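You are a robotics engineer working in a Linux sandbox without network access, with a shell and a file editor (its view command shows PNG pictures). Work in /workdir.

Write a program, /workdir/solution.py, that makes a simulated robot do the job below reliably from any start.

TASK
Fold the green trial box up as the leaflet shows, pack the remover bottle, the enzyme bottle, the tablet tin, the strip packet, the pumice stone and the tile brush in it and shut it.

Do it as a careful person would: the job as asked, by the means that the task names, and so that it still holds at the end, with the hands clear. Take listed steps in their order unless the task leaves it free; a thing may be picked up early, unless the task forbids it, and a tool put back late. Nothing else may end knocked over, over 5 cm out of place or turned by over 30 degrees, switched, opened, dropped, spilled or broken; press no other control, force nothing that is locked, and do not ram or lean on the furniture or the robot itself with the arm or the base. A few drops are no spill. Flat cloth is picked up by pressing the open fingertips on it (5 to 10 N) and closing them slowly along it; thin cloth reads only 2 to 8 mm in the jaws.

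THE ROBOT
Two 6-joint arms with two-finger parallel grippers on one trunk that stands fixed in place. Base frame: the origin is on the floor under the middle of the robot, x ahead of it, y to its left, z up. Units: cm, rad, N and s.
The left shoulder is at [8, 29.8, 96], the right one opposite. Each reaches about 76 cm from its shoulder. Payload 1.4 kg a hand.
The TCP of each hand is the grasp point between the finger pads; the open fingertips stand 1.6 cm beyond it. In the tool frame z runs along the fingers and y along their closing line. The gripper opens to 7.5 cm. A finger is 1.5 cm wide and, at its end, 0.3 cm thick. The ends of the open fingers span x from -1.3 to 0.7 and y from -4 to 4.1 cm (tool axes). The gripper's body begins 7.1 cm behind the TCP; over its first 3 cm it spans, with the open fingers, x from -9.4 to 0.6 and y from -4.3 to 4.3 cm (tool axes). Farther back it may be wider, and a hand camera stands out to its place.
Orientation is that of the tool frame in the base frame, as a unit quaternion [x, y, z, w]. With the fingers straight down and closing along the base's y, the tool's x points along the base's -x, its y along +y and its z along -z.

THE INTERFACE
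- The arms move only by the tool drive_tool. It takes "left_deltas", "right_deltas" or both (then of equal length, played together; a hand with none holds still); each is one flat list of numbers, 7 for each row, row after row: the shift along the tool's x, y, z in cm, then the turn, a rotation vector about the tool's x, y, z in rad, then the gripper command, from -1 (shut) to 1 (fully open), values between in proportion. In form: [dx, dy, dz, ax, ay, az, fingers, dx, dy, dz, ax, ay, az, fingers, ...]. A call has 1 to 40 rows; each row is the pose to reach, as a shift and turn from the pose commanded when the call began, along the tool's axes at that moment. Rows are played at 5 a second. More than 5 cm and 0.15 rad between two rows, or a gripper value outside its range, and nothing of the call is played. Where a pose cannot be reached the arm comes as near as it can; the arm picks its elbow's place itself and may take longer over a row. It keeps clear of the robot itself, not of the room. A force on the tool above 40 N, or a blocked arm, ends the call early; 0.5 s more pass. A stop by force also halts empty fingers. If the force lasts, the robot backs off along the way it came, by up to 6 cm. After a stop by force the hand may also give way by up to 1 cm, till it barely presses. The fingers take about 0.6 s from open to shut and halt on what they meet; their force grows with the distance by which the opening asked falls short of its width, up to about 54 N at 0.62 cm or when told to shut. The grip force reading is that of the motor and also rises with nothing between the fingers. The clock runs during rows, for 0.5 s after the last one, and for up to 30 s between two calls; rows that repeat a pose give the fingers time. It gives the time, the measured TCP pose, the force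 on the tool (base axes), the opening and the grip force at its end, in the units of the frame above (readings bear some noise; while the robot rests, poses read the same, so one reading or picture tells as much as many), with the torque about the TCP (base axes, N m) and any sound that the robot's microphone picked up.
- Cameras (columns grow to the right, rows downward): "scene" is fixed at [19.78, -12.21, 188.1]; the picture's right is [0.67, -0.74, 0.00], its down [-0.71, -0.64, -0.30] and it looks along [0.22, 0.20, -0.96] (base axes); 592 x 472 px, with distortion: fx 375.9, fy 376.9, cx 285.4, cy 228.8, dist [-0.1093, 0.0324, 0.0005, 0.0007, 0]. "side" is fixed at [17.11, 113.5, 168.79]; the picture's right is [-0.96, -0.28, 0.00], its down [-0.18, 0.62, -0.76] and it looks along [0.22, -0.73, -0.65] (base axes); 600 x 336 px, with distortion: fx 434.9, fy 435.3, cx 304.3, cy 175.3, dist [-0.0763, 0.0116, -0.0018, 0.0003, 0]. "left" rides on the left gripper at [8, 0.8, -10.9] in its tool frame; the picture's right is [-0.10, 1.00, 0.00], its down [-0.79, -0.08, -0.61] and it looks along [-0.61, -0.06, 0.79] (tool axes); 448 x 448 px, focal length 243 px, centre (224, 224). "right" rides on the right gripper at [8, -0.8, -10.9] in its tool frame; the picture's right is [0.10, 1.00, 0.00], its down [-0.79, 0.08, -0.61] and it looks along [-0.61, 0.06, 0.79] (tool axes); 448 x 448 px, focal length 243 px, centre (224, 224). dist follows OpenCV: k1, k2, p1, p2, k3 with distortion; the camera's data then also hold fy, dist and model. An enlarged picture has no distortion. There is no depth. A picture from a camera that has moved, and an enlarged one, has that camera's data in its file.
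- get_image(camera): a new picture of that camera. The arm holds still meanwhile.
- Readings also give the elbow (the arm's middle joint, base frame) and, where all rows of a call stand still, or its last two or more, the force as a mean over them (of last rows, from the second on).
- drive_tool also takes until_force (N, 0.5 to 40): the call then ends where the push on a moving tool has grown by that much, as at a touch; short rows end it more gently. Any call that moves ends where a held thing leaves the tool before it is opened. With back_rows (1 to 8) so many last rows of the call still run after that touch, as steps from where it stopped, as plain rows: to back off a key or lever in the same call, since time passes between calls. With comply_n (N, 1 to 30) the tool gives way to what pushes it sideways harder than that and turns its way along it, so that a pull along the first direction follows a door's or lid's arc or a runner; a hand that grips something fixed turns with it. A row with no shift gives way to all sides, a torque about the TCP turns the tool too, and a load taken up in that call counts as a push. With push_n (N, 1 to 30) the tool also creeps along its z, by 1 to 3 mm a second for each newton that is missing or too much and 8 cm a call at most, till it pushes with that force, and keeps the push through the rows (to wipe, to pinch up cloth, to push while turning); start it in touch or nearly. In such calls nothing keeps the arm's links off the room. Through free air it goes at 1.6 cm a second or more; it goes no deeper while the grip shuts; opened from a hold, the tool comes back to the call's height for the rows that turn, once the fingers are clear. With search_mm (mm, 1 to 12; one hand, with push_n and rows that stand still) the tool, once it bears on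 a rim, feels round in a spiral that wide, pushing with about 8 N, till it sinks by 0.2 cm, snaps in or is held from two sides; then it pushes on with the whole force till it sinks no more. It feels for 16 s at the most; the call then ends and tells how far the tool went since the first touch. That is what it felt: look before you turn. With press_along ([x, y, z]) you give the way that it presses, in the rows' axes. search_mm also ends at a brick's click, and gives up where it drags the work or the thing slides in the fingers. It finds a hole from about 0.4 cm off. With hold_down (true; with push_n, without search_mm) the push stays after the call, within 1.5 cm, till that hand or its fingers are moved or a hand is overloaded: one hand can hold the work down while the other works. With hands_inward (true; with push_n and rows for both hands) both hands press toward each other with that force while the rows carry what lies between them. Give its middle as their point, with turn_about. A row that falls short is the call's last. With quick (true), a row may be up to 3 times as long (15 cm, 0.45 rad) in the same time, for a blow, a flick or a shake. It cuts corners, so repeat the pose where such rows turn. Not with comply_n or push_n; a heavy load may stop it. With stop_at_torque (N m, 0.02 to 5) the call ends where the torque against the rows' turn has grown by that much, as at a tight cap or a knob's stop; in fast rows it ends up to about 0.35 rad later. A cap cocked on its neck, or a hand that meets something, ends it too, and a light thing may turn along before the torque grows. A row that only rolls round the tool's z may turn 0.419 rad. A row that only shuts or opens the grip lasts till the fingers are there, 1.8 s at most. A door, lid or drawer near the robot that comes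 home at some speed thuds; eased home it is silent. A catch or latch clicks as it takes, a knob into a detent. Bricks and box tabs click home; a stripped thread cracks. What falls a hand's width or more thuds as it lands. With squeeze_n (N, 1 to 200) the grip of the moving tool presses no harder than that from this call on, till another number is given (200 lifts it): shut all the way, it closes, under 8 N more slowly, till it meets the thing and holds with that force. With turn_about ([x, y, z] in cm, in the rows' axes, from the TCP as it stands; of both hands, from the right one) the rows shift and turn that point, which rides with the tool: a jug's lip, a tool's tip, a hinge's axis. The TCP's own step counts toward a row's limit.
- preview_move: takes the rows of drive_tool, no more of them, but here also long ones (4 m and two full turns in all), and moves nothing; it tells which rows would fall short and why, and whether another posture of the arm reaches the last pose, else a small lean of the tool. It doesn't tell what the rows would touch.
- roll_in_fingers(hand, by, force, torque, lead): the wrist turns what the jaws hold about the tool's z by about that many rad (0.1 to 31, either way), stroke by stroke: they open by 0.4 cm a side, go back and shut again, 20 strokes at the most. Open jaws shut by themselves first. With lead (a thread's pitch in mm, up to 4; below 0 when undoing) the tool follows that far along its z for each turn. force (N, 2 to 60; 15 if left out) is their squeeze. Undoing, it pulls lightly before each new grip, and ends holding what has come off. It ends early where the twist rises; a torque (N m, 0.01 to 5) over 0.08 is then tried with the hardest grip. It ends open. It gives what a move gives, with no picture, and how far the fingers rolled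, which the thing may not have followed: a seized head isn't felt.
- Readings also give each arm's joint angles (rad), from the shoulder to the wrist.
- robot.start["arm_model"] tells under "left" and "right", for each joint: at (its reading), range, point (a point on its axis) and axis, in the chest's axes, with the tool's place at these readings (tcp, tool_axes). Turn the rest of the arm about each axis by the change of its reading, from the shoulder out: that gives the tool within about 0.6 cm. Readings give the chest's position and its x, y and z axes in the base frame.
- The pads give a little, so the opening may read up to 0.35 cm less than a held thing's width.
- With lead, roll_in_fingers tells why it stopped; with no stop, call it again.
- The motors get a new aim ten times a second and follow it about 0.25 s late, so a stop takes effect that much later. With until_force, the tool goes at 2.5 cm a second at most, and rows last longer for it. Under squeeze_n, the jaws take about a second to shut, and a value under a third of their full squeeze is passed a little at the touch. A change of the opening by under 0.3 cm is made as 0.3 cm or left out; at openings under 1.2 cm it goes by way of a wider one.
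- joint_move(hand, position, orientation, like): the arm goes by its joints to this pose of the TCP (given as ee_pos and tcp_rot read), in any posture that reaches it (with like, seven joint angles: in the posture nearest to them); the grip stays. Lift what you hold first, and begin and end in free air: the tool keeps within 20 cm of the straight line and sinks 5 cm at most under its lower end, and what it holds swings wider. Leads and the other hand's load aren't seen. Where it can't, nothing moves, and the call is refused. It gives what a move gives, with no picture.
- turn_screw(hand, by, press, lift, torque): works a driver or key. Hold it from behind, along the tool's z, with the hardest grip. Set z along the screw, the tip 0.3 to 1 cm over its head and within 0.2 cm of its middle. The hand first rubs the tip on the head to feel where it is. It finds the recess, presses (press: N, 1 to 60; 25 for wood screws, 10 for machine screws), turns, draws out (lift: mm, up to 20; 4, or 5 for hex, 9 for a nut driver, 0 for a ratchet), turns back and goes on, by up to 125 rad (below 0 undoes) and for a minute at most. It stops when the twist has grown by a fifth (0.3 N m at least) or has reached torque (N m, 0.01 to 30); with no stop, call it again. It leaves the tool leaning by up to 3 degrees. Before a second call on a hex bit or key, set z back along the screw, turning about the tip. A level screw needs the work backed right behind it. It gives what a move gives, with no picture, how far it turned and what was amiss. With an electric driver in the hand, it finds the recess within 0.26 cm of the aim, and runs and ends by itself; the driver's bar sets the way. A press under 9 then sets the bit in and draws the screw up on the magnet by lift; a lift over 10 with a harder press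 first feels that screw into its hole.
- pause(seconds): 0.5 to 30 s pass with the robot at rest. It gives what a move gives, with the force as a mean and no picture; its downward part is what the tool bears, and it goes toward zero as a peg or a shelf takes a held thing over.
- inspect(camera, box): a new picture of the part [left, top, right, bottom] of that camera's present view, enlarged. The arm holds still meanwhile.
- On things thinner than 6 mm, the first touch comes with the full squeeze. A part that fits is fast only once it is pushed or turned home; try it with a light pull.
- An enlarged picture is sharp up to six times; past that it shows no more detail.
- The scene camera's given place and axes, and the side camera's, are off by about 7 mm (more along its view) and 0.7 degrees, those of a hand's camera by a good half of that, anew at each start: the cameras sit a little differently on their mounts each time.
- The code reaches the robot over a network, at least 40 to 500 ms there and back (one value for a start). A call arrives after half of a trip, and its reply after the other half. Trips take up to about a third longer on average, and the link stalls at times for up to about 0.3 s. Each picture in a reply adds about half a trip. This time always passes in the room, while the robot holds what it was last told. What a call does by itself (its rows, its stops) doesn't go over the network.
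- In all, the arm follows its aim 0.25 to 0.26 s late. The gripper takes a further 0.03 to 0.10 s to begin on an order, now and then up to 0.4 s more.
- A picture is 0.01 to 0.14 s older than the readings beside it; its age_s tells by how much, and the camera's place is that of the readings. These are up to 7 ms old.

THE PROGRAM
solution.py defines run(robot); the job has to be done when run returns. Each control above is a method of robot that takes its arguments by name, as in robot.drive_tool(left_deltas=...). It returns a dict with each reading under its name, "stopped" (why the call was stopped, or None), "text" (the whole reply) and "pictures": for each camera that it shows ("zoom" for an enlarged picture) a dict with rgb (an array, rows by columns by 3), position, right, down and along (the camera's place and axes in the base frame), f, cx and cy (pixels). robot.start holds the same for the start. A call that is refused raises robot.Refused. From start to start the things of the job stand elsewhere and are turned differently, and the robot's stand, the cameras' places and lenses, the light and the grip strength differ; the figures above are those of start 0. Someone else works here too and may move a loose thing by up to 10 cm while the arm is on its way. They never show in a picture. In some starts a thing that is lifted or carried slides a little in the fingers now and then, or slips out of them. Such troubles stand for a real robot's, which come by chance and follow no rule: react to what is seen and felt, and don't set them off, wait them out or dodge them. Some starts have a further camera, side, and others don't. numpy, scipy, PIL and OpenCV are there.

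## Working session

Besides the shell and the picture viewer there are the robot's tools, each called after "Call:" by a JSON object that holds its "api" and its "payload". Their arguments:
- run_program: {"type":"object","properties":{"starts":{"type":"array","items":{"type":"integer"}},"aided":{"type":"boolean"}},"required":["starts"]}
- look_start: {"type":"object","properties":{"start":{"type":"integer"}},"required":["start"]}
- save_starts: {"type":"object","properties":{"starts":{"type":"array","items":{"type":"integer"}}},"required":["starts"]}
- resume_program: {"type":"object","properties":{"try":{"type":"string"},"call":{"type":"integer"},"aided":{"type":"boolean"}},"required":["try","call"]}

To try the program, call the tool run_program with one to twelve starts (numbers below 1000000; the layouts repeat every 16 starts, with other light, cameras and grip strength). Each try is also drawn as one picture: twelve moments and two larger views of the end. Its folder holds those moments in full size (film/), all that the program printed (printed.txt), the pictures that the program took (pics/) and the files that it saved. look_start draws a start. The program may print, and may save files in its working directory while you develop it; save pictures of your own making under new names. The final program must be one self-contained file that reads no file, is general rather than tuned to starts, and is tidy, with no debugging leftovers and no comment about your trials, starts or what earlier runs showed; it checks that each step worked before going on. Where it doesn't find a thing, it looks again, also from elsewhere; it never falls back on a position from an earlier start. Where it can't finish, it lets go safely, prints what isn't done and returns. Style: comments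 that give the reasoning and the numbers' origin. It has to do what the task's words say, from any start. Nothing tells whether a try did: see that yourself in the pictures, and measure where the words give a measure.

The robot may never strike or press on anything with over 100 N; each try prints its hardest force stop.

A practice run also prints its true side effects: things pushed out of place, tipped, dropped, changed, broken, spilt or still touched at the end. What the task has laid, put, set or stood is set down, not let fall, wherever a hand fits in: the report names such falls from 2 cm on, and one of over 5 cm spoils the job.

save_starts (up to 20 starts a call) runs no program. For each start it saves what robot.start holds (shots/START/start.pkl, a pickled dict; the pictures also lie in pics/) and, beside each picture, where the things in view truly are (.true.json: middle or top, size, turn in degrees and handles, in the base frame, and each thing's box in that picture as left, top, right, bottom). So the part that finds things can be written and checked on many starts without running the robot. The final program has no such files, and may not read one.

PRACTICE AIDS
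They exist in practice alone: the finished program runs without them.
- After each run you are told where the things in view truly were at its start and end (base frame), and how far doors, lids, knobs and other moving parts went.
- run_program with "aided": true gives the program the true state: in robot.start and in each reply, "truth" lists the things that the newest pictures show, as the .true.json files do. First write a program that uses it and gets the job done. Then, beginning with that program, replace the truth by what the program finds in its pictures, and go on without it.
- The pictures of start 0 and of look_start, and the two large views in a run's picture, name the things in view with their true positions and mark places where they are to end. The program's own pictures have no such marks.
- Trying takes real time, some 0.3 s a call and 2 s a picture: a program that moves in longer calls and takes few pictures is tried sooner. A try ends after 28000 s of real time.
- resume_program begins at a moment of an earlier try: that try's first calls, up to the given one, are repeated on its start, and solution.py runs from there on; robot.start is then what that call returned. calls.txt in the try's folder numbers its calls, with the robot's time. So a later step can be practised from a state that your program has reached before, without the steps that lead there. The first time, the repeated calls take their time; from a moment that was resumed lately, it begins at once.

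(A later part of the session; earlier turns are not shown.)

```bash
cd /workdir && cat calib.py && cat /tmp/caltest.py
```

```text
from rig import *


PLAN = np.dstack([*np.meshgrid(np.arange(-30, 120, 0.5), np.arange(-80, 80, 0.5), indexing="ij"), np.full((300, 320), TABLE)])


def match(plan, parts, yaws):
    """Best place (score, x, y, yaw) of a pattern, given as (weight, polygon in cm), in a plan of the table."""
    found = []
    for yaw in np.radians(yaws):
        pattern = np.zeros((161, 161), np.float32)
        for weight, polygon in parts:
            cells = (np.array(polygon)[:, :2] @ turn(UP, yaw)[:2, :2].T)[:, ::-1] * 2 + 80
            cv2.fillPoly(pattern, [np.round(cells).astype(np.int32)], weight)
        score = cv2.matchTemplate(plan.astype(np.float32), pattern, cv2.TM_CCORR) / np.abs(pattern).sum()
        i, j = np.unravel_index(score.argmax(), score.shape)
        found.append((score[i, j], *PLAN[i + 80, j + 80, :2], yaw))
    return max(found)


def oblong(u0, u1, v0, v1):
    return [(u0, v0), (u1, v0), (u1, v1), (u0, v1)]


def find_blank(view):
    green = np.nan_to_num(sample(view.green, view.project(PLAN)))
    parts = [(-1, oblong(-17.5, 17.5, -22.5, 38.5))] + [(1, panel[3]) for panel in PANELS.values()]
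    score, *place = match(1.0 * (green > 0.08) - (green < -0.03), parts, range(-180, 180, 3))
    return score, Box(*place)


def find_room(view, box):
    """The leaflet, as a cloud of points, and the table's near edge."""
    colours = sample(cv2.GaussianBlur(view.rgb.astype(np.float32), (0, 0), 0.8), view.project(PLAN))
    r, g, b = np.moveaxis(np.nan_to_num(colours) + 1, -1, 0)
    beside = (np.abs(PLAN[..., 0] - box.p[0] - 6) < 9) & (np.abs(PLAN[..., 1]) < 55) & (g < r) & (b < 0.9 * r)
    red, green, blue = (np.median(c[beside]) for c in (r, g, b))
    pale, light = (b / r) / (blue / red), g / green
    wood = (np.abs(pale - 1) < 0.09) & (np.abs(g / r / (green / red) - 1) < 0.06) & (light > 0.6)
    paper = (pale > 1.12) & (light > 0.75) & (g < 1.15 * r * green / red + 0.05 * r)
    parts = [(-1, oblong(-3, 4, -27, 27)), (0, oblong(0, 4, -23, 23)), (1, oblong(0.5, 4, -20, 20))]
    score, *place = match((1.0 * paper - wood) * (PLAN[..., 0] > 42) * (PLAN[..., 0] < 85), parts, range(-30, 31, 2))
    across, along = (a.ravel() for a in np.meshgrid(np.arange(-22, 23.0), np.arange(0, 32.0)))
    foot = Frame(*place)
    leaflet = np.column_stack([along * np.sin(rad(32)), across, along * np.cos(rad(32))]) @ foot.R.T + foot.p
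    share = wood[:, np.abs(PLAN[0, :, 1]) < 55].mean(1)
    x = PLAN[:, 0, 0]
    steps = [share[i + 1:i + 7].mean() - share[i - 6:i].mean() if 8 < x[i] < 36 else -1 for i in range(len(x))]
    return score, leaflet, x[np.argmax(steps)]


def fit_box(box, views, free=(), spans=(12, 8, 5, 3, 3), pose=True):
    """Refine the box's place and the free fold angles on its outline in these views."""
    def unpack(x):
        return np.array([x[0], x[1], TABLE]), turn(UP, x[2]), {**box.angles, **dict(zip(free, np.degrees(x[3:])))}

    x = x0 = np.r_[box.p[:2], box.yaw, np.radians([box.angles.get(n, 0.0) for n in free])]
    prior = np.r_[np.array([0.3, 0.3, 30]) * (1 if pose else 1e6), [3000.0 if n == 'lid' else 3.0 for n in free]]
    for span in spans:
        p, R, angles = unpack(x)
        poses, found = panel_poses(angles), []
        for view in views:
            flat, panel, px, n = outline(view, view.R.T @ R, view.R.T @ (p - view.p), poses)
            if len(px):
                off = find_edges(view, px, n, span)
                ok = np.isfinite(off)
                found.append((view, flat[ok], panel[ok], px[ok] + off[ok, None] * n[ok], n[ok]))
        if sum(len(f[1]) for f in found) < 8:
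            return None

        def miss(x):
            p, R, angles = unpack(x)
            poses = panel_poses(angles)
            return np.concatenate([((view.project(rim_points(poses, flat, panel) @ R.T + p) - goal) * n).sum(1)
                                   for view, flat, panel, goal, n in found])

        for _ in range(2):
            r = miss(x)
            J = np.stack([(miss(x + 1e-4 * e) - r) / 1e-4 for e in np.eye(len(x))], 1)
            w = 1 / (1 + (r / max(span / 4, 1)) ** 2)
            H = J.T @ (J * w[:, None]) + np.diag(prior)
            x = x - np.linalg.solve(H, J.T @ (w * r) + prior * (x - x0))
    box.angles = unpack(x)[2]
    box.place(*x[:3])
    return dict(n=len(r), good=int((np.abs(r) < 1.5).sum()), sd=np.sqrt(np.diag(np.linalg.inv(H))))


ERROR_PRIOR = np.r_[[0.04] * 6, 0.008, 0.02, 0.008, 1.5, 0.6, 0.6, [0.4] * 3, [0.006] * 3]


def calibrate(hand):
    def miss(x):
        hand.set_error(x)
        out = [x / ERROR_PRIOR]
        for view, q, X, goal, n in hand.shots:
            p, R = hand.camera(q)
            out.append(((view.lens((X - p) @ R) - goal) * n).sum(1) * 3 / np.sqrt(len(X)))
        return np.concatenate(out)
    fit = least_squares(miss, hand.error, x_scale=ERROR_PRIOR, max_nfev=10)
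    hand.set_error(fit.x)
    return np.sqrt((fit.fun[18:] ** 2).sum() / 9 / len(hand.shots))


def add_shot(hand, view, box):
    fit = pnp(view, *box.seen_from(view), box.angles, spans=(30, 30, 20, 12, 8, 5, 3, 3) if len(hand.shots) < 4 else (15, 12, 8, 5, 3, 3))
    if fit is None or fit["n"] < 35 or fit["inl"] < 0.85:
        log("shot refused", fit and (fit["n"], fit["inl"]))
        return False
    view.rgb = view.green = view.light = None
    hand.shots.append((view, view.q, fit["X"][::2] @ box.R.T + box.p, fit["goal"][::2], fit["nrm"][::2]))
    return True


def survey(rig, hand, count=12):
    box, rng, options = rig.box, np.random.default_rng(1), []
    site = Site([*rig.obstacles.values(), box.cloud()], other=hand.other.body_now())
    for _ in range(1500):
        p = box.at(rng.uniform(-14, 14), rng.uniform(-15, 15) + 6 * hand.side, rng.uniform(9, 18))
        a = rng.uniform(0, 2 * np.pi)
        R = frame([rng.uniform(-.4, .7), rng.uniform(-.7, .7), -1], [np.cos(a), np.sin(a), 0])
        eye, sight = p + R @ [8, 0, -10.9], R @ unit([-.3, 0, .95])
        if sight[2] < -0.5 and np.linalg.norm(eye + sight * (TABLE - eye[2]) / sight[2] - box.at(0, 5, 0)) < 16:
            pose = To(hand, p, R, np.zeros(3), 7.5, np.zeros(3), 1)
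            if site.rate(0, pose, [pose]).margin > 3:
                options.append(pose.joints())
        if len(options) == 50:
            break
    chosen = [min(options, key=lambda q: np.abs(q - [0.6, 0.4, 1.8, 0.8, 1.57, 0]).sum())]
    while len(chosen) < count:
        chosen.append(max(options, key=lambda q: min(np.linalg.norm((q - c) * [2, 2, 2, 1.5, 2, 0.7]) for c in chosen)))
    rms = None
    while chosen:
        rig.travel(hand, chosen.pop(int(np.argmin([np.abs(c - hand.goal).max() for c in chosen]))), 7.5)
        if add_shot(hand, rig.look(hand.name), box):
            rms = calibrate(hand)
    log("CAL", hand.name, len(hand.shots), round(rms, 2), hand.error)
    rig.park(hand)


def place_camera(view, zoomed, box):
    fit = pnp(zoomed, *box.seen_from(zoomed))
    if fit and fit["n"] > 60:
        R = box.R @ fit["R"].T
        log("camera", fit["n"], round(fit["rms"], 2), box.p - R @ fit["t"] - view.p)
        view.R, view.p = R, box.p - R @ fit["t"]


def get_bearings(rig):
    rig.swing({hand: [np.r_[hand.goal[0], PARK[1:]], PARK] for hand in rig.hands.values()}, 7.5)
    view = rig.look("scene")
    score, box = find_blank(view)
    fit_box(box, [view])
    fit_box(box, [rig.zoom("scene", box.cloud(), 10)], spans=(20, 12, 8, 5, 3))
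    rig.box = box
    for camera, whole in rig.fixed.items():
        place_camera(whole, rig.zoom(camera, box.cloud(), 10), box)
    view.p, view.R = rig.fixed["scene"].p, rig.fixed["scene"].R
    found, rig.obstacles["leaflet"], rig.edge = find_room(view, box)
    log("blank", round(score, 2), box.p, np.degrees(box.yaw).round(1), "leaflet", round(found, 2), rig.obstacles["leaflet"][22], "edge", rig.edge)
import sys,os,glob,json; sys.path.insert(0,'/workdir'); os.chdir('/tmp/dry')
from rig import *
import pickle,time
np.set_printoptions(precision=2,suppress=True,linewidth=220)
ERROR_PRIOR = np.r_[[0.04] * 6, 0.008, 0.02, 0.008, 1.5, 0.8, 0.8, [0.4] * 3, [0.006] * 3]
def pic(f):
    d=json.load(open(f[:-4]+'.json')); d['rgb']=cv2.imread(f)[:,:,::-1]; return d
def calibrate(hand, shots, box, spans):
    poses = panel_poses(box.angles)
    def state(x):
        hand.set_error(x)
        return [(R.T @ box.R, R.T @ (box.p - p), poses) for p, R in (hand.camera(view.q) for view in shots)]
    fit = align(shots, state, np.zeros(18), ERROR_PRIOR, spans, hand.error)
    res=[]
    for v,s in zip(shots,state(fit.x)):
        o=find_edges(v,outline(v,*s),1.0); res.append(o[np.isfinite(o)])
    return fit,res
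for s in map(int,sys.argv[1:]):
    st=pickle.load(open(f'/workdir/runs/043_start{s}/st_cal.pkl','rb')); box=Box(*st['box'])
    class S: start=pickle.load(open(f'/workdir/shots/{s}/start.pkl','rb'))
    rig=Rig(S)
    for h,H in rig.hands.items():
        shots=[]; t0=time.time(); hist=[]
        for f in sorted(glob.glob(f'/workdir/runs/043_start{s}/pics/*_{h}.png'))[1:]:
            v=View(pic(f)); R=v.R@H.mount[1].T; v.q=H.inverse(v.p-R@H.mount[0],R); H.q=v.q; e=H.error.copy(); H.set_error(np.zeros(18)); v.hide(H.solids(False)); H.set_error(e)
            shots.append(v); fit,res=calibrate(H,shots,box,(4,4,3,2,1,0.6) if len(shots)<4 else (2.5,1.2,0.6)); hist.append(round(fit.shares[-1]*9))
        fit,res=calibrate(H,shots,box,(0.6,0.4)); r=np.concatenate(res)
        t=np.concatenate([v.tint[v.card>0.9] for v in shots])
        print(s,h,''.join(map(str,hist)),'share %.2f min %.2f'%(fit.share,min(fit.shares)),'mean %.3f med|r| %.3f p90 %.2f'%(r.mean(),np.median(abs(r)),np.percentile(abs(r),90)),'%.0fs'%(time.time()-t0),'card',np.median(t,0),np.std([np.median(v.tint[v.card>0.9],0) for v in shots],0))
        files=sorted(glob.glob(f'/workdir/runs/043_start{s}/pics/*_{h}.png'))[1:]
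        for i,(v,sh) in enumerate(zip(shots,fit.shares)):
            if v.q[2]<0.62 or (sh<0.6):
                p,R=H.camera(v.q)
                def st1(x): return [((R@rotmat(x[:3])).T@box.R,(R@rotmat(x[:3])).T@(box.p-p-x[3:]),panel_poses({}))]
                f1=align([v],st1,np.zeros(6),np.array([.1]*3+[3.]*3),(4,4,3,2,1,.6,.4))
                print('  ',s,h,i,v.q,'prev',shots[i-1].q,'sh %.2f'%sh,'age',json.load(open(files[i][:-4]+'.json'))['age_s'],'rot',R@f1.x[:3]*57,'d',f1.x[3:],'%.2f'%f1.share)
```

```bash
cd /workdir && cat fold.py
```

```text
from calib import *

SIDES = {1: "far", -1: "near"}


def leaning(azimuth, tilt, spin):
    """Tool orientation with the hand leaning tilt degrees toward azimuth; spin 0 puts the camera on that side too."""
    return turn(UP, rad(azimuth)) @ turn(V, rad(tilt)) @ turn(UP, rad(spin)) @ frame(-UP, -V)


def ramp(out, lean, slant, flip):
    """Tool orientation with one pad facing the box as a ramp; slant leans the hand along the edge, camera first."""
    tilt = turn(np.cross(UP, out), rad(lean))
    return frame(tilt @ turn(out, -flip * rad(slant)) @ -UP, tilt @ out * flip)


class Arc:
    """A fingertip's way round a crease: angles (degrees) count from out toward over; radii is a table of (angle, radius)."""

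    def __init__(self, hinge, out, over, *radii):
        self.hinge, self.out, self.over, self.radii = hinge, out, over, np.array(radii).T

    def ray(self, angle):
        return np.cos(rad(angle)) * self.out + np.sin(rad(angle)) * self.over

    def at(self, angle, beyond=0.0):
        return self.hinge + (np.interp(angle, *self.radii) + beyond) * self.ray(angle)

    def angle(self, place):
        d = place - self.hinge
        return 90 + np.degrees(np.arctan2(-d @ self.out, d @ self.over))


def sweep(rig, finger, arc, goal, force, most, step=14):
    """Push a panel round its crease. Each aim lies just ahead of where the finger has really got to, and the push grows while it lags."""
    angle, more, stuck = arc.angle(finger.where()), 0.0, 0
    while angle < goal - 3 and stuck < 2:
        aim = min(angle + step, goal)
        rig.move(finger.to(arc.at(aim), force(angle) + more * arc.ray(angle + 90)), rest=1)
        last, angle = angle, arc.angle(finger.where())
        log("    sweep %.0f more %.1f" % (angle, more), finger.where() - arc.at(angle), finger.hand.felt, (finger.hand.sent - finger.hand.q)[3:5])
        stuck += more >= most and angle < last + 2
        more = np.clip(more + 2.5 * (0.7 - (angle - last) / (aim - last)), -2, most)
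    return angle


def raised(box, *stages):
    """Points of the panels that stand off the table, now and at these further stages of folding."""
    points = np.vstack([Box(*box.p[:2], box.yaw, {**box.angles, **stage}).cloud() for stage in ({}, *stages)])
    return points[points[:, 2] > TABLE + 0.7]


def holders(rig, hand, box, spots, force, walls):
    """Ranked ways for this hand to press the box down at one of the spots."""
    def options():
        for azimuth, tilt, spin in product(range(0, 360, 45), (10, 22, 34, 46), (-100, -50, 0, 50, 100)):
            finger = Finger(hand, box, leaning(azimuth, tilt, spin))
            for u, v in spots:
                press = finger.to((u, v, 0.3), force)
                q = press.joints()
                give = 1 if q is None else np.abs(hand.push(q, press.force)[3:]).max()
                if give < 0.18:
                    yield (tilt / 40) ** 2 + abs(spin) / 300 + 5 * give, (finger, np.array([u, v, 0.0]), force), [press]
    return Site([*rig.obstacles.values(), walls]).rank(options())


def hold(rig, finger, spot, force):
    rig.go(finger.to(spot + 5 * UP))
    rig.move(finger.to(spot + UP), finger.to(spot + 0.2 * UP, rows=3), finger.to(spot + 0.2 * UP, force, 4))
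    rig.holder, finger.spot = finger, spot
    log("  hold", finger.hand.name, spot, finger.where() - spot, finger.hand.felt)


def let_go(rig):
    if rig.holder:
        finger, rig.holder = rig.holder, None
        place = finger.where()
        rig.move(finger.to(place, rows=3), finger.to(place + 5 * UP))


def with_holder(rig, hand, workers, spots, force, walls):
    """The best of these ways for one hand to work while the other holds the box down, which it then does."""
    if rig.holder and rig.holder.hand is hand.other and cdist([rig.holder.spot[:2]], spots).min() < 3:
        choice = pair(workers, [Choice(rig.holder, 0, 9, hand.other.body_now())])
        if choice.margin > 0:
            return choice.result[0]
    let_go(rig)
    choice = pair(workers, holders(rig, hand.other, rig.box, spots, force, walls))
    log("PLAN", hand.name, len(workers), round(choice.score, 1), round(choice.margin, 1))
    if choice.result is None:
        raise Trouble("the hands find no room")
    hold(rig, *choice.result[1])
    return choice.result[0]


def touch_down(rig, finger, place):
    rig.go(finger.to(place + 4 * UP))
    rig.move(finger.to(place + UP), finger.to(place - 0.2 * UP, rows=4), finger.to(place - 0.2 * UP, -3 * UP, 2))
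    finger.level += finger.where()[2]


def pry(rig, finger, edge, out, push, rise):
    touch_down(rig, finger, edge + 0.8 * out)
    log("  down", finger.where() - edge, "level", round(finger.level, 2))
    low = edge + 0.4 * rise * UP
    rig.move(finger.to(edge, -0.3 * push * out - 2 * UP, 3), finger.to(edge, -push * out - 2 * UP, 3), finger.to(edge, -push * out, 3),
             finger.to(edge + rise * UP, -push * out, 12), finger.to(low, -0.6 * push * out, 4), finger.to(low, rows=3), finger.to(low + 1.2 * out))


def side_arc(hinge, out):
    return Arc(hinge, out, UP, (0, 4.95), (22, 4.75), (55, 4.6), (80, 4.1), (140, 4.2))


def side_workers(rig, hand, box, s):
    out = s * U

    def options():
        for v, slant, flip, lean in product((7, 3.5, 0, -3.5, -7), (0, 15, 30, 42), (1, -1), (18, 12)):
            finger, hinge = Finger(hand, box, ramp(out, lean, slant, flip), 7.5), 10.15 * out + v * V
            q, arc = finger.to(hinge + 5.15 * out).joints(), side_arc(hinge, out)
            if q is not None:
                yield hand.hardness(q) / 3 + (18 - lean) / 6, (finger, hinge), \
                    [finger.to(hinge + 6.2 * out), finger.to(hinge + 5.15 * out, -12 * out), *(finger.to(arc.at(a), 4.5 * arc.ray(a + 90)) for a in (60, 100, 140))]
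    return Site(rig.obstacles.values(), [raised(box)]).rank(options())


def plan_side(rig, box, s):
    name, best = SIDES[s], NO_CHOICE
    walls = raised(box, {name: 60}, {name: 100}, {name: 135})
    for hand in rig.hands.values():
        workers = side_workers(rig, hand, box, s)
        if workers:
            spots = [(-s * u, -hand.side * v) for u in (2, 6) for v in (6, 2, -2)]
            best = max(best, pair(workers, holders(rig, hand.other, box, spots, 7 * s * U - 20 * UP, walls),
                                  lambda worker, holder: abs(worker[1][1] - holder[1][1]) / 6), key=lambda c: c.score)
            log('PLAN', hand.name, len(workers), round(best.score, 1), round(best.margin, 1), best.result and [(r[1], r[0].R[:, 2]) for r in best.result])
    return best


def raise_side(rig, finger, hinge, out):
    arc = side_arc(hinge, out)
    rig.move(finger.to(arc.at(0, 1), -2 * UP, 5), finger.to(arc.at(0), -2 * UP, 4), finger.to(arc.at(0), -8 * out - 2 * UP, 3),
             *(finger.to(arc.at(a), -push * out + 2 * UP, 3) for a, push in ((8, 8), (18, 8), (30, 6))))
    sweep(rig, finger, arc, 150, lambda a: 4 * arc.ray(a + 90) - np.interp(a, (30, 60), (3, 0)) * arc.ray(a), 5)
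    rig.pause(8)
    rig.move(*(finger.to(arc.at(a), rows=2) for a in range(130, 60, -15)), finger.to(hinge + 3 * out + 8 * UP))


def overbend(rig, finger, arc, push, seconds):
    """The ears' corners stop a side at 135 degrees; pressed on beyond that, it springs back to upright."""
    rig.move(finger.to(arc.at(148), push * arc.ray(238), 5), rest=2)
    rig.pause(seconds)
    log("  overbent", push, arc.angle(finger.where()), LOOK[0]("side"))
    rig.move(*(finger.to(arc.at(a), rows=2) for a in range(130, 69, -15)), finger.to(arc.at(70, 2) + 2 * UP))


def bend_side_again(rig, s, pushes):
    box, out, hand = rig.box, s * U, rig.right

    def options():
        for v, slant, flip, lean in product((-7, -3.5, 0), (0, 15, 30), (1, -1), (15, 5, -5)):
            finger, arc = Finger(hand, box, ramp(out, lean, slant, flip), 7.5), side_arc(10.15 * out + v * V, out)
            yield slant / 30 + (15 - lean) / 20, (finger, arc), [finger.to(arc.at(70, 2) + 2 * UP), finger.to(arc.at(100)), finger.to(arc.at(148), 14 * arc.ray(238))]
    finger, arc = with_holder(rig, hand, Site(rig.obstacles.values(), [raised(box)]).rank(options()), [(-s * 3, 5), (0, 5)], 4 * out - 18 * UP, raised(box, {SIDES[s]: 145}))
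    rig.go(finger.to(arc.at(70, 2) + 2 * UP))
    for push in pushes:
        rig.move(finger.to(arc.at(62)), *(finger.to(arc.at(a), (a - 70) / 15 * arc.ray(a + 90), 2) for a in range(80, 141, 15)), rest=0)
        overbend(rig, finger, arc, push, 4)
        log("  rest", LOOK[0]("side"))
        if LOOK[1](SIDES[s]) > 87.5:
            break


def fold_side(rig, s):
    (finger, hinge), holder = plan_side(rig, rig.box, s).result
    out = s * U
    hold(rig, *holder)
    pry(rig, finger, hinge + 5.15 * out, out, 12, 2.8)
    raise_side(rig, finger, hinge, out)
    rig.box.angles[SIDES[s]] = 80
    let_go(rig)


def plan_carry(rig, s, target):
    box = rig.box

    def options():
        for hand, v, slant, flip in product(rig.hands.values(), (-4, 0, 4), (0, 20), (1, -1)):
            R, grip = ramp(s * U, 0, slant, flip), np.array([10.15 * s, v, 3.4])
            here, there = Finger(hand, box, R, 4.0, (0, 0, 0)), Finger(hand, target, R, 4.0, (0, 0, 0))
            yield abs(v) / 10 + slant / 50, (here, there, grip), [here.to(grip + 0.5 * s * U), here.to(grip + 5 * UP), there.to(grip), there.to(grip + 5 * UP)]
    return Site(rig.obstacles.values()).choose(options())


def carry_box(rig, s, target):
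    choice = plan_carry(rig, s, target)
    here, there, grip = choice.result
    log("carry", here.hand.name, grip, round(choice.margin, 1))
    lean = 0.6 * s * U
    rig.go(here.to(grip + lean + 5 * UP))
    rig.move(here.to(grip + lean), here.to(grip, width=0, rows=5))
    log("  gripped", here.hand.width)
    rig.move(there.to(grip + 0.2 * UP, width=0), there.to(grip, width=0), speed=5)
    rig.box.place(*target.p[:2], target.yaw)
    rig.move(there.to(grip + lean, rows=4), there.to(grip + lean + 5 * UP))


def pad_side(R, out):
    """Which finger (the sign of the tool's y) lies toward out."""
    return np.sign(R[:, 1] @ out)


def overhang(R, side, direction, height):
    """How far a finger stands out from its pad's end in a level direction, up to this height above it."""
    edges = np.array([(x, side * y, -1) for x in (-1, 0) for y in (0, 0.27)]) @ R.T
    corners = np.array([(x, side * y, 0) for x in (-0.75, 0.75) for y in (0, 0.3)]) @ R.T
    return (corners @ direction).max() + height * max(0, (edges @ direction / np.maximum(edges[:, 2], 0.1)).max())


def fold_ear(rig, s, e):
    box, side, out = rig.box, SIDES[s], s * U
    name, hand = side + (" back ear" if e > 0 else " front ear"), rig.left if e > 0 else rig.right
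    hinge = np.array([s * (10.15 + 1.8 / np.tan(rad(box.angles[side]))), 8.8 * e, 1.8])
    arc, start = Arc(hinge, e * V, -out, (0, 4.2), (60, 4.2), (100, 3.8)), box.angles.get(name, 0) - 25

    def place(finger, angle):
        ahead = arc.ray(angle + 90)
        return arc.at(angle) - overhang(finger.R, pad_side(finger.R, out), ahead, 3.2) * ahead

    def options():
        for lean, slant, flip, twist in product((0, 8), (0, 15, 30), (1, -1), (-20, 0, 20)):
            R = turn(UP, rad(twist)) @ ramp(out, lean, slant, flip)
            finger = Finger(hand, box, R, 7.5, (-0.1, 3.75 * pad_side(R, out), TIP))
            cost = sum(overhang(R, pad_side(R, out), arc.ray(a + 90), 3.2) for a in (0, 0, 0, 25, 50, 100, 155))
            yield cost / 2, finger, [finger.to(place(finger, a)) for a in (start, 45, 100, 155)]
    walls = raised(box, {name: 90})
    finger = with_holder(rig, hand, Site(rig.obstacles.values(), [walls]).rank(options()), [(0, -14 * e), (-4, -14 * e)], -12 * UP, walls)
    log("ear", name, finger.R[:, 0], finger.R[:, 2])
    rig.go(finger.to(place(finger, start) + 5 * UP))
    rig.move(finger.to(place(finger, start)), *(finger.to(place(finger, a), arc.ray(a + 90)) for a in np.linspace(start + 20, 155, 10)), rest=12)
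    log("  at", finger.where() - place(finger, 155), hand.felt)
    rig.move(*(finger.to(place(finger, a)) for a in (135, 115, 95, 75)), finger.to(place(finger, 70) + 5.5 * UP))
    box.angles[name] = 90


def nudge_side(rig, s):
    """Folding its ears leaves a side leaning out, where the crease's friction keeps it: push it upright till the ears meet the floor."""
    box, out, hand = rig.box, s * U, rig.holder.hand.other

    def options():
        for v, lean, slant, flip in product((-6, -3, 0, 3, 6), (5, -8, -20), (0, 15, 30), (1, -1)):
            R = ramp(out, lean, slant, flip)
            finger, place = Finger(hand, box, R, 5.0, (0, 2.5 * pad_side(R, out), TIP)), (10.3 + 0.03 * max(-lean, 0)) * out + v * V + 3.4 * UP
            yield slant / 30 + abs(lean - 5) / 20, (finger, place), [finger.to(place + 2.8 * out + 4 * UP), finger.to(place + 2.8 * out), finger.to(place, -3 * out)]
    finger, place = with_holder(rig, hand, Site(rig.obstacles.values(), [raised(box)]).rank(options()), [(0, 4 * hand.other.side)], -16 * UP, raised(box))
    rig.go(finger.to(place + 2.8 * out + 4 * UP))
    rig.move(finger.to(place + 2.8 * out), finger.to(place, -3 * out, 5), rest=4)
    log("  nudged", finger.where() - place, LOOK[0]("roll"))
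    rig.move(finger.to(place + 2.5 * out, rows=4), finger.to(place + 2.5 * out + 4 * UP))


def get_under(rig, e, length, rise, push, depth, course, stages, spots):
    """Pry the blank's front (e = -1) or back end off the table, and slide a pad under it as a ramp."""
    box, out, hand = rig.box, e * V, rig.left if e > 0 else rig.right

    def options():
        for u, slant, flip, lean in product((0, -2.5, 2.5), (0, 15, 30), (1, -1), (45, 38)):
            steep, flat = (Finger(hand, box, ramp(out, a, slant, flip), 7.5) for a in (18, lean))
            edge = (9.15 + length) * out + u * U
            q = steep.to(edge).joints()
            if q is not None:
                yield hand.hardness(q) / 3 + (45 - lean) / 7 + slant / 30, (steep, flat, edge), \
                    [steep.to(edge + 1.3 * out), steep.to(edge, -push * out), flat.to(edge + out), flat.to(edge - depth * out), *course(flat, u)]
    steep, flat, edge = with_holder(rig, hand, Site(rig.obstacles.values(), [raised(box)]).rank(options()), spots, 4 * out - 18 * UP, raised(box, *stages))
    log("end", edge, flat.R[:, 0], flat.R[:, 2])
    pry(rig, steep, edge, out, push, rise)
    log("  pried", LOOK[0]("pried"))
    flat.level = steep.level
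    rig.move(flat.to(edge + 1.2 * out + UP), flat.to(edge + out, -3 * UP, 4))
    flat.level += flat.where()[2]
    rig.move(flat.to(edge + 0.1 * UP, rows=3), flat.to(edge - depth * out + 0.3 * UP, -0.45 * push * out + 0.2 * push * UP, 8))
    log("  under", flat.where() - edge, hand.felt, LOOK[0]("under"))
    return flat, edge[0]


def raise_front(rig):
    def arc(u):
        return Arc(np.array([u, -9.15, 0]), -V, UP, (0, 7.4))
    finger, u = get_under(rig, -1, 11.14, 5.2, 8, 3.7, lambda finger, u: [finger.to(arc(u).at(a)) for a in (45, 95)],
                          [{"front": 45}, {"front": 90}], [(u, 4) for u in (-3, 0, 3)])
    way = arc(u)
    rig.move(*(finger.to(way.at(a), 3 * way.ray(a + 90)) for a in range(15, 88, 12)), rest=14)
    log("  up", finger.where() - way.at(87), LOOK[0]("up"))
    rig.move(*(finger.to(way.at(a)) for a in (75, 60, 45)), finger.to(way.at(35, 5)))
    rig.box.angles["front"] = 52


LOOK = [lambda name: None, lambda name: 90]


def roll_over(rig):
    box, hand = rig.box, rig.right
    arc = Arc(-9.15 * V, -V, UP, (0, 9.7))
    course = [(*arc.at(a)[1:], 3, 20, (a - 50) / 20 * arc.ray(a + 90)) for a in (box.angles["front"] - 18, 65, 90)]
    course += [(-7.6, 9.3, 5, 15, (0, 2.5, -2)), (-6.2, 8.2, 6, 8, (0, 1, -4)), (-5.5, 6.8, 5.6, 4, (0, 0, -5)), (-5.3, 5.4, 5, 0, (0, -1, -6)),
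               (-5.4, 4.0, 4.3, 0, (0, -1, -6)), (-5.6, 2.5, 3.9, 0, (0, 0, -6)), (-5.7, 1.1, 3.8, -3, (0, 0, -4)), (-7.0, 1.2, 2.9, -10, (0, 0, -2)),
               (-8.4, 1.2, 1.25, -15, (0, 0, 0))]

    def options():
        for u, slant, flip in product((0, -2), (0, 12, 24), (1, -1)):
            finger = Finger(hand, box, ramp(-V, 0, slant, flip))

            def to(v, z, width, lean, force=(0, 0, 0), rows=3, u=u, finger=finger, slant=slant, flip=flip):
                return finger.to((u, v, z), force, rows, ramp(-V, lean, slant, flip), width, (-0.1, pad_side(finger.R, V) * width / 2, TIP))
            yield abs(u) / 4 + slant / 24, to, [to(*c) for c in course[1::2]]
    walls = raised(box, {"front": 90}, {"front": 90, "top": 90})
    to = with_holder(rig, hand, Site(rig.obstacles.values()).rank(options()), [(u, v) for u in (-3, 0, 3) for v in (4, 7.5)], -16 * UP, walls)
    rig.go(to(*arc.at(box.angles["front"] - 18, 3)[1:], 3, 20))
    finger = Finger(hand, box, np.eye(3), 0.0, (0, 0, TIP))
    def rep(n): log("  roll", n, finger.where(), hand.width, rig.reply["right_gripper_force"], hand.felt, LOOK[0]("roll"))
    rig.clicks = 0
    rig.move(*(to(*c) for c in course), rest=4); rep("shut")
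    rig.move(to(-8.4, 1.0, 1.25, -15, -16 * UP), to(-8.4, 1.0, 1.6, -15, -12 * UP), rest=3); rep("drag")
    rig.move(to(-8.3, 1.0, 1.95, -15, -5 * UP), to(-8.0, 1.2, 2.8, -12), rest=3); rep("eased")
    rig.move(to(-7.4, 1.4, 2.8, 0), to(-7.4, 7.2, 2.8, 0), to(-8.8, 6.8, 0, 0), to(-8.8, 5.6, 0, 0, -16 * UP, 5), rest=2); rep("pressed")
    rig.move(to(-8.8, 5.6, 0, 0), to(-8.8, 8, 0, 0)); rep("off")
    box.angles.update(front=90, top=81, inner=98)
```

```bash
cd /workdir && cat lid.py pack.py
```

```text
from fold import *

WALL_GRIP = np.array([0, -8.8, 2.2])


def front_grips(hand, box):
    """Ways to take the box by its double front wall: (cost, finger, place)."""
    for u, slant, flip in product((0, -4, 4), (0, 15, 30, -15), (1, -1)):
        finger = Finger(hand, box, ramp(-V, 0, slant, flip), 0.0, (0, 0, TIP))
        finger.spot = WALL_GRIP + u * U
        yield abs(u) / 8 + abs(slant) / 40, finger, finger.spot


def moved(finger, box, force=(0, 0, 0), rows=1):
    """The waypoint that puts the box there, for a finger that grips its front wall."""
    turned, shift = panel_poses(box.angles)["base"]
    return Finger(finger.hand, box, turned @ finger.R, 0.0, finger.point).to(turned @ finger.spot + shift - CARD / 2 * UP, force, rows)


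def take_wall(rig, finger, place):
    rig.go(finger.to(place + 7 * UP, width=4.5))
    rig.move(finger.to(place, width=4.5), finger.to(place, rows=5), rest=4, squeeze_n=35)
    log("  wall", finger.hand.name, finger.where() - place, finger.hand.width)
    rig.holder, finger.spot = finger, place
    follow_grip(rig)


def follow_grip(rig):
    """The box goes where the hand that grips its wall goes."""
    finger = rig.holder
    p, R = finger.hand.now()
    along, (turned, shift) = R @ finger.R.T @ U, panel_poses(rig.box.angles)["base"]
    yaw = np.arctan2(along[1], along[0])
    rig.box.place(*(p + R @ finger.point - turn(UP, yaw) @ (turned @ finger.spot + shift))[:2], yaw)


def leave_wall(rig):
    finger, rig.holder = rig.holder, None
    rig.move(finger.to(finger.spot, rows=3), finger.to(finger.spot, width=3.5, rows=3), finger.to(finger.spot + 7 * UP, width=3.5), squeeze_n=200)


def shift_box(rig, target, press=10):
    finger = rig.holder
    rig.move(moved(finger, rig.box, UP, 3), moved(finger, target, UP), moved(finger, target, -press * UP, 4), speed=6)
    rig.box.angles["base"] = target.angles.get("base", 0)
    follow_grip(rig)


def tip_tray(rig):
    """Tip the tray up about the back crease while the lid stays on the table."""
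    box = rig.box

    def tipped(finger, place, angle):
        hinge = np.array([place[0], 9.15, 0.1])
        return finger.to(hinge, -min(angle, 60) / 10 * UP, 1, turn(U, -rad(angle)) @ finger.R, point=finger.point + finger.R.T @ (hinge - place))

    def options():
        for hand, top in product(rig.hands.values(), (85, 78, 70, 60)):
            for cost, finger, place in front_grips(hand, box):
                yield cost + (85 - top) / 6, (finger, place, top), [finger.to(place + 7 * UP), *(tipped(finger, place, a) for a in (0, top / 2, top))]
    choice = Site(rig.obstacles.values()).choose(options())
    finger, place, top = choice.result
    log("PLAN tip", finger.hand.name, place, top, choice.margin)
    take_wall(rig, finger, place)
    log("  taken", LOOK[0]("tip"))
    rig.move(*(tipped(finger, place, a) for a in np.linspace(0, top, 26)), rest=15)
    log("  tipped", finger.hand.felt, LOOK[0]("tip"))
    rig.move(*(tipped(finger, place, a) for a in np.linspace(top, 0, 20)), finger.to(place))
    follow_grip(rig)
    box.angles["back"] = 0.36 * top
    log("  flat", LOOK[0]("tip"))


def pinching(hand, box, name, point, R, angles, width=0.0, tension=0.0, rows=1):
    """The waypoint of a fingertip at a point of the flat blank, once it is folded to these angles."""
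    poses = panel_poses(angles)
    turned, shift = poses[name]
    return Finger(hand, box, turned @ R, width, (0, 0, TIP)).to(turned @ np.array(point, float) + shift, tension * poses["lid"][0] @ V, rows)


def wing_ways(hand, box, s):
    name, now = SIDES[s] + " wing", box.angles
    for splay, lift in product((0, 15), (0, 15)):
        along = -V * np.cos(rad(splay)) - s * U * np.sin(rad(splay))
        R, point = frame(along, np.cross(along, -s * U)), np.array([13.0 * s, 27.9, 0])

        def to(wing, width=0.0, draw=0.0, rows=1, R=R, point=point, lift=lift):
            angles = {**now, name: wing, "back": now["back"] + lift * np.clip((wing - 85) / 60, 0, 1)}
            return pinching(hand, box, name, point - draw * R[:, 2], R, angles, width, 0, rows)
        yield splay / 30 + lift / 40, to, [to(now.get(name, 0), 4.5, 5), to(now.get(name, 0)), to(75), to(148), to(85, 2, 5)]


def fold_wing(rig, s):
    box, hand, name = rig.box, rig.left, SIDES[s] + " wing"
    choice = Site(rig.obstacles.values(), other=rig.right.body_now()).choose(wing_ways(hand, box, s))
    log("PLAN wing", s, choice.margin)
    to, start = choice.result, box.angles.get(name, 0)
    rig.go(to(start, 4.5, 5))
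    rig.move(to(start, 4.5), to(start, rows=4), rest=3)
    log("  pinched", hand.width, hand.felt, LOOK[0]("wing"))
    rig.move(*(to(a) for a in np.linspace(start, 148, 16)), rest=15)
    log("  rolled", hand.width, hand.felt, LOOK[0]("wing"))
    rig.move(*(to(a) for a in np.linspace(140, 85, 7)), to(85, 2.2, rows=3), to(85, 2.2, 6))
    box.angles[name] = 85
    log("  left", LOOK[0]("wing"))


def flap_ways(hand, box):
    now = box.angles
    for u, slant, flip, low in product((0, -4, 4), (0, 20, 40), (1, -1), (45, 32)):
        R, point = frame(-V * np.cos(rad(slant)) + U * np.sin(rad(slant)), UP * flip), np.array([u, 33.6, 0])

        def to(width=0.0, draw=0.0, rows=1, R=R, point=point, **angles):
            return pinching(hand, box, "flap", point - draw * R[:, 2], R, {**now, **angles}, width, 0, rows)
        yield slant / 80 + (50 - low) / 30 + abs(u) / 10, (to, low), [to(4.5, 6), to(), to(flap=60, back=(now["back"] + low) / 2), to(flap=125, back=low), to(3, 6, flap=72)]


def fold_flap(rig):
    box, hand = rig.box, rig.left
    choice = Site(rig.obstacles.values(), other=rig.right.body_now()).choose(flap_ways(hand, box))
    log("PLAN flap", choice.margin, choice.result and choice.result[1])
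    to, low = choice.result
    rig.go(to(4.5, 6))
    rig.move(to(4.5), to(rows=4), rest=3)
    log("  pinched", hand.width, hand.felt, LOOK[0]("flap"))
    rig.move(*(to(flap=a, back=b) for a, b in zip(np.linspace(0, 125, 20), np.linspace(box.angles["back"], low, 20))), rest=15)
    log("  bent", hand.width, hand.felt, LOOK[0]("flap"))
    rig.move(*(to(flap=a, back=b) for a, b in zip(np.linspace(118, 72, 7), np.linspace(low, box.angles["back"], 7))), to(3, rows=3, flap=72), to(3, 6, flap=72))
    box.angles["flap"] = 72
    log("  left", LOOK[0]("flap"))


def hold_wall(rig, poses):
    """The right hand takes the front wall in a way that serves for all these poses of the box."""
    def options():
        for cost, finger, place in front_grips(rig.right, rig.box):
            yield cost, (finger, place), [finger.to(place + 7 * UP), *(moved(finger, b, -10 * UP) for b in (rig.box, *poses))]
    take_wall(rig, *Site(rig.obstacles.values()).choose(options()).result)


def outside(name, v, off=0.0, **angles):
    """A point on the outer face of the back wall, lid or flap."""
    turned, shift = panel_poses({"back": 90, **angles})[name]
    return turned @ [0, v, -CARD / 2 - off] + shift


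def shut_lid(rig):
    box, left, right = rig.box, rig.left, rig.right
    course = [(box.angles["back"], 0, 29.5, 0), (45, 5, 29, 0.5), (60, 15, 28, 1), (72, 28, 26, 1.5), (81, 42, 24, 2), (87, 52, 23, 2.5), (90, 58, 22.5, 3)]

    def pushers():
        for lean, slant, flip in product((60, 50), (0, 15, 30), (1, -1)):
            finger = Finger(left, box, ramp(V, lean, slant, flip), 0.0, (-0.1, 0, TIP))

            def to(back, lid, v, force, off=0.0, draw=0.0, finger=finger):
                normal = panel_poses({"back": back, "lid": lid})["lid"][0] @ UP
                return finger.to(outside("lid", v + draw, 0.3 + off, back=back, lid=lid), force * normal, 4)
            yield slant / 30 + (60 - lean) / 20, (finger, to), [to(*course[0], 2.5, 6), to(*course[0], 2.5), *(to(*c) for c in course), finger.to((0, 9.6, 4.3), -6 * V)]
    site = Site(rig.obstacles.values())
    choice = site.choose(pushers())
    back, push = choice.result

    def jaws():
        for slant, flip in product((0, 15, 30), (1, -1)):
            def to(lid, flap, force=(0, 0, 0), shift=(0, 0, 0), lean=None, width=None, rows=3, slant=slant, flip=flip):
                upper, lower = outside("lid", 31.74 - 2.7, lid=lid), outside("flap", 31.74 + 2.8, lid=lid, flap=flap)
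                _, dv, dz = upper - lower
                width = width or np.hypot(dv, dz)
                R = ramp(-V, np.degrees(np.arctan2(dz, dv)) if lean is None else lean, slant, flip)
                return Finger(right, box, R, width, (-0.1, pad_side(R, V) * width / 2, TIP)).to(upper + shift, force, rows)
            yield slant / 30, to, [to(50, 70, lean=20, width=7.5), to(64, 70), to(66, 112, 5 * V), to(80, 110, 5 * V), to(90, 90, -8 * UP, lean=10, width=7.5)]
    other = left.body(push(*course[-1]).joints(), 0.0)
    choice2 = site.choose(jaws())
    vee = choice2.result
    front = Finger(right, box, frame((0, np.sin(rad(48)), -np.cos(rad(48))), U), 6.0, (-0.1, 0, TIP))
    log("PLAN shut", choice.margin, choice2.margin, [mutual_gap(other, right.body(vee(a, 70, lean=20, width=7.5).joints(), 7.5)) for a in (50, 64)], back.R[:, 0], vee(64, 70).R[:, 0])
    rest = np.array([0, -8.0, 6.1])
    rig.go(front.to(rest + 4 * UP))
    rig.move(front.to(rest + 0.5 * UP), front.to(rest, -10 * UP, 5))
    rig.holder, front.spot = front, rest
    rig.go(push(*course[0], 2.5, 6))
    rig.move(push(*course[0], 2.5), *(push(*c) for c in course))
    log("  down", left.felt, back.where() - outside("lid", 22.5, 0.3, lid=58), LOOK[0]("shut"))
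    rig.move(front.to(rest, rows=3), front.to(rest - 6 * V + 1.5 * UP))
    box.angles.update(back=90, lid=58)
    rig.holder, back.spot = back, back.where()
    rig.go(vee(46, 70, lean=20, width=7.5))

    def miss(w):
        p, R = right.now()
        return box.R.T @ (p + R @ w.point - w.place)
    w = vee(63, 70, -1.5 * UP, lean=20, width=7.5, rows=8)
    rig.move(w)
    log("  taken over", miss(w), right.felt, LOOK[0]("shut", "right"))
    stop = np.array([0, 9.6, 4.3])
    rig.move(back.to(back.where() + (0, 2, 1)), back.to((0, 11.5, 8)), back.to(stop + 1.5 * V), back.to(stop, -2 * V, 4))
    log("  backed", back.where() - stop, LOOK[0]("shut", "right"))
    extra = np.zeros(3)
    rig.move(vee(64, 60, -1.5 * UP), *(vee(64, f, (f - 60) / 52 * 5 * V - 1.5 * UP) for f in (80, 96, 112)), back.to(stop, -2 * V, 3), back.to(stop, -5 * V, 9))
    for _ in range(3):
        shift = (back.where() - stop) * V
        e = miss(vee(64, 112, shift=shift))
        log("  folded", e, shift, right.felt, left.felt, LOOK[0]("shut", "right"))
        if np.abs(e[1:]).max() < 0.35:
            break
        extra -= e * (0, 1, 1)
        rig.move(vee(64, 112, 5 * V - 1.5 * UP, extra))
    w = vee(79, 112, 5 * V - 2.5 * UP, extra, rows=8)
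    rig.move(w)
    log("  entered", miss(w) + extra, right.felt, LOOK[0]("shut", "right"))
    w = vee(80, 90, -3 * UP, lean=12, width=7.5, rows=8)
    rig.move(vee(80, 75, -3 * UP, rows=5), w, back.to(stop, -2 * V, 5))
    log("  free", miss(w), right.felt, LOOK[0]("shut", "right"))
    w = vee(90, 90, -8 * UP, lean=12, width=7.5, rows=10)
    rig.move(w, rest=10)
    log("  pressed", miss(w), right.felt, LOOK[0]("shut", "right"))
    rig.holder = None
    rig.move(vee(90, 90, lean=12, width=7.5), vee(90, 90, shift=6 * UP, lean=12, width=7.5, rows=8), back.to(stop, rows=2), back.to(stop + 3 * V + 2 * UP))
    log("  off", LOOK[0]("shut", "right"))
    box.angles.update(back=90, lid=90, flap=90)
from lid import *

Kind = namedtuple("Kind", "name size spot across")
KINDS = [Kind("remover bottle", (9.0, 4.2, 2.3), (-5.9, -2.6), U), Kind("enzyme bottle", (9.0, 4.2, 2.3), (-0.45, -2.6), U),
         Kind("tablet tin", (5.2, 5.2, 2.3), (5.5, -4.5), U), Kind("strip packet", (8.5, 3.4, 2.0), (-4.3, 5.0), V),
         Kind("pumice stone", (6.5, 3.4, 2.2), (5.6, 1.1), V), Kind("tile brush", (7.2, 2.8, 2.3), (5.0, 5.4), V)]
GRIP_HEIGHT = 0.7


def block(size):
    return np.stack(np.meshgrid(*(np.linspace(-a / 2, a / 2, int(a) + 2) for a in size)), -1).reshape(-1, 3) + size[2] / 2 * UP


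class Grasp:
    """A way to take a thing by its long sides and to set it down in the box. Taken with a lean, it rolls square to the pads."""

    def __init__(self, hand, kind, source, target, slant, flip, lean, offset):
        self.hand, self.width, self.lean = hand, kind.size[1], lean
        self.square, R = ramp(V, 0, slant, flip), ramp(V, lean, slant, flip)
        point = lowest(self.square, 0) * [1, 0, 1] if slant else (-0.1, 0, TIP)
        self.taker, self.putter = Finger(hand, source, R, 0.0, point), Finger(hand, target, self.square, 0.0, point)
        self.spot = np.array([offset, 0, self.height(0.6)])

    def height(self, play):
        return max(GRIP_HEIGHT, 0.35 + np.sin(rad(abs(self.lean))) * (self.width + play + 0.6) / 2)

    def take(self, above=0.0, play=None, rows=1):
        width = 0.0 if play is None else min(self.width + play, 7.5)
        return self.taker.to((self.spot[0], 0, self.height(play or 0.6) + above), rows=rows, width=width)

    def put(self, above=0.0, play=None, force=(0, 0, 0), rows=1):
        return self.putter.to(self.spot + (above + CARD) * UP, force, rows, width=0.0 if play is None else self.width + play)


def plan_item(rig, kind, item):
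    box, round_ = rig.box, kind.size[0] == kind.size[1]

    def options():
        for hand, yaw, slant, flip, way, lean, offset in product(rig.hands.values(), np.radians(range(0, 180, 20)) if round_ else [0], (0, 15, -15, 30, 42),
                                                                 (1, -1), (1, -1), (0, 10, -10, 20, -20), (0,) if round_ else (0, 1.5, -1.5)):
            target = Frame(*box.at(*kind.spot, 0)[:2], box.yaw + np.arctan2(-way * kind.across[0], way * kind.across[1]))
            g = Grasp(hand, kind, Frame(*item.p[:2], item.yaw + yaw), target, slant, flip, lean, offset)
            yield abs(slant) / 30 + (lean / 12) ** 2 + abs(offset) / 2, g, [g.take(0, 2.4), g.take(), g.take(5, 2.4), g.put(0, 0.6), g.put(8, 0.6)]
    return Site([cloud for name, cloud in rig.obstacles.items() if name != kind.name], [raised(box)]).choose(options())


def shove(rig, kind, item):
    """Slide a thing that can't be taken where it lies to a better place, with the shut fingertips."""
    others = [cloud for name, cloud in rig.obstacles.items() if name != kind.name]
    free, points = Cloud(*others, rig.box.cloud()), block(kind.size) @ item.R.T
    ways = [(length, turn(UP, rad(a)) @ U) for length in (5, 9) for a in range(0, 360, 30)]
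    for length, way in sorted(ways, key=lambda w: w[0] + abs(np.linalg.norm(item.p + w[0] * w[1] - [12, np.sign(item.p[1]) * 28, TABLE]) - 32)):
        there = Frame(*(item.p + length * way)[:2], item.yaw)
        if there.p[0] < rig.edge + 4 or min(free.gap(item.p + t * way + points, 0) for t in (length / 2, length)) < 1.5 or plan_item(rig, kind, there).margin < 0.8:
            continue
        side = np.abs(points @ cross(UP, way)) < 1.2
        start = item.p - TABLE * UP + ((points[side] @ way).min() - 1.2) * way + 0.8 * UP

        def options():
            for hand, azimuth, tilt, spin in product(rig.hands.values(), range(0, 360, 30), (10, 25, 37, 48), range(-180, 180, 30)):
                finger = Finger(hand, Frame(), leaning(azimuth, tilt, spin))
                path = [finger.to(start + 5 * UP), finger.to(start), finger.to(start + (length + 1) * way), finger.to(start + length * way + 5 * UP)]
                yield tilt / 20, path, path
        choice = Site(others + [rig.box.cloud()], [rig.obstacles[kind.name]]).choose(options())
        if choice.margin > -0.3:
            log("PLAN shove", length, way, choice.margin, choice.result[0].R[:, 2])
            rig.go(choice.result[0])
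            rig.move(*choice.result[1:], speed=6)
            rig.obstacles[kind.name] = points + there.p
            return there
    raise Trouble(f"the {kind.name} is out of reach")


def pack_item(rig, kind, item):
    choice = plan_item(rig, kind, item)
    if choice.margin < -0.3:
        item = LOOK[2](kind, shove(rig, kind, item))
        choice = plan_item(rig, kind, item)
    g = choice.result
    hand = g.hand
    log("PLAN", kind.name, hand.name, round(choice.margin, 1), g.taker.R[:, 2], g.spot)
    rig.go(g.take(5, 2.4))
    LOOK[0]("item", hand.name)
    rig.move(g.take(0, 2.4), g.take(0, 0.6, 3), g.take(rows=2), rest=5, squeeze_n=25)
    log("  took", hand.width, g.taker.where(), hand.felt)
    del rig.obstacles[kind.name]
    hand.load = (block(kind.size) - g.spot) @ g.square + g.taker.point
    rig.move(g.take(6))
    rig.go(g.put(8))
    LOOK[0]("item", hand.name)
    rig.move(g.put(1.5), g.put(-0.2, None, -2 * UP, 4), rest=3)
    log("  set", hand.width, g.putter.where(), hand.felt)
    hand.load = None
    rig.move(g.put(0, 0.6, rows=3), g.put(0, 0.6, rows=2), g.put(8, 0.6), squeeze_n=200)
```

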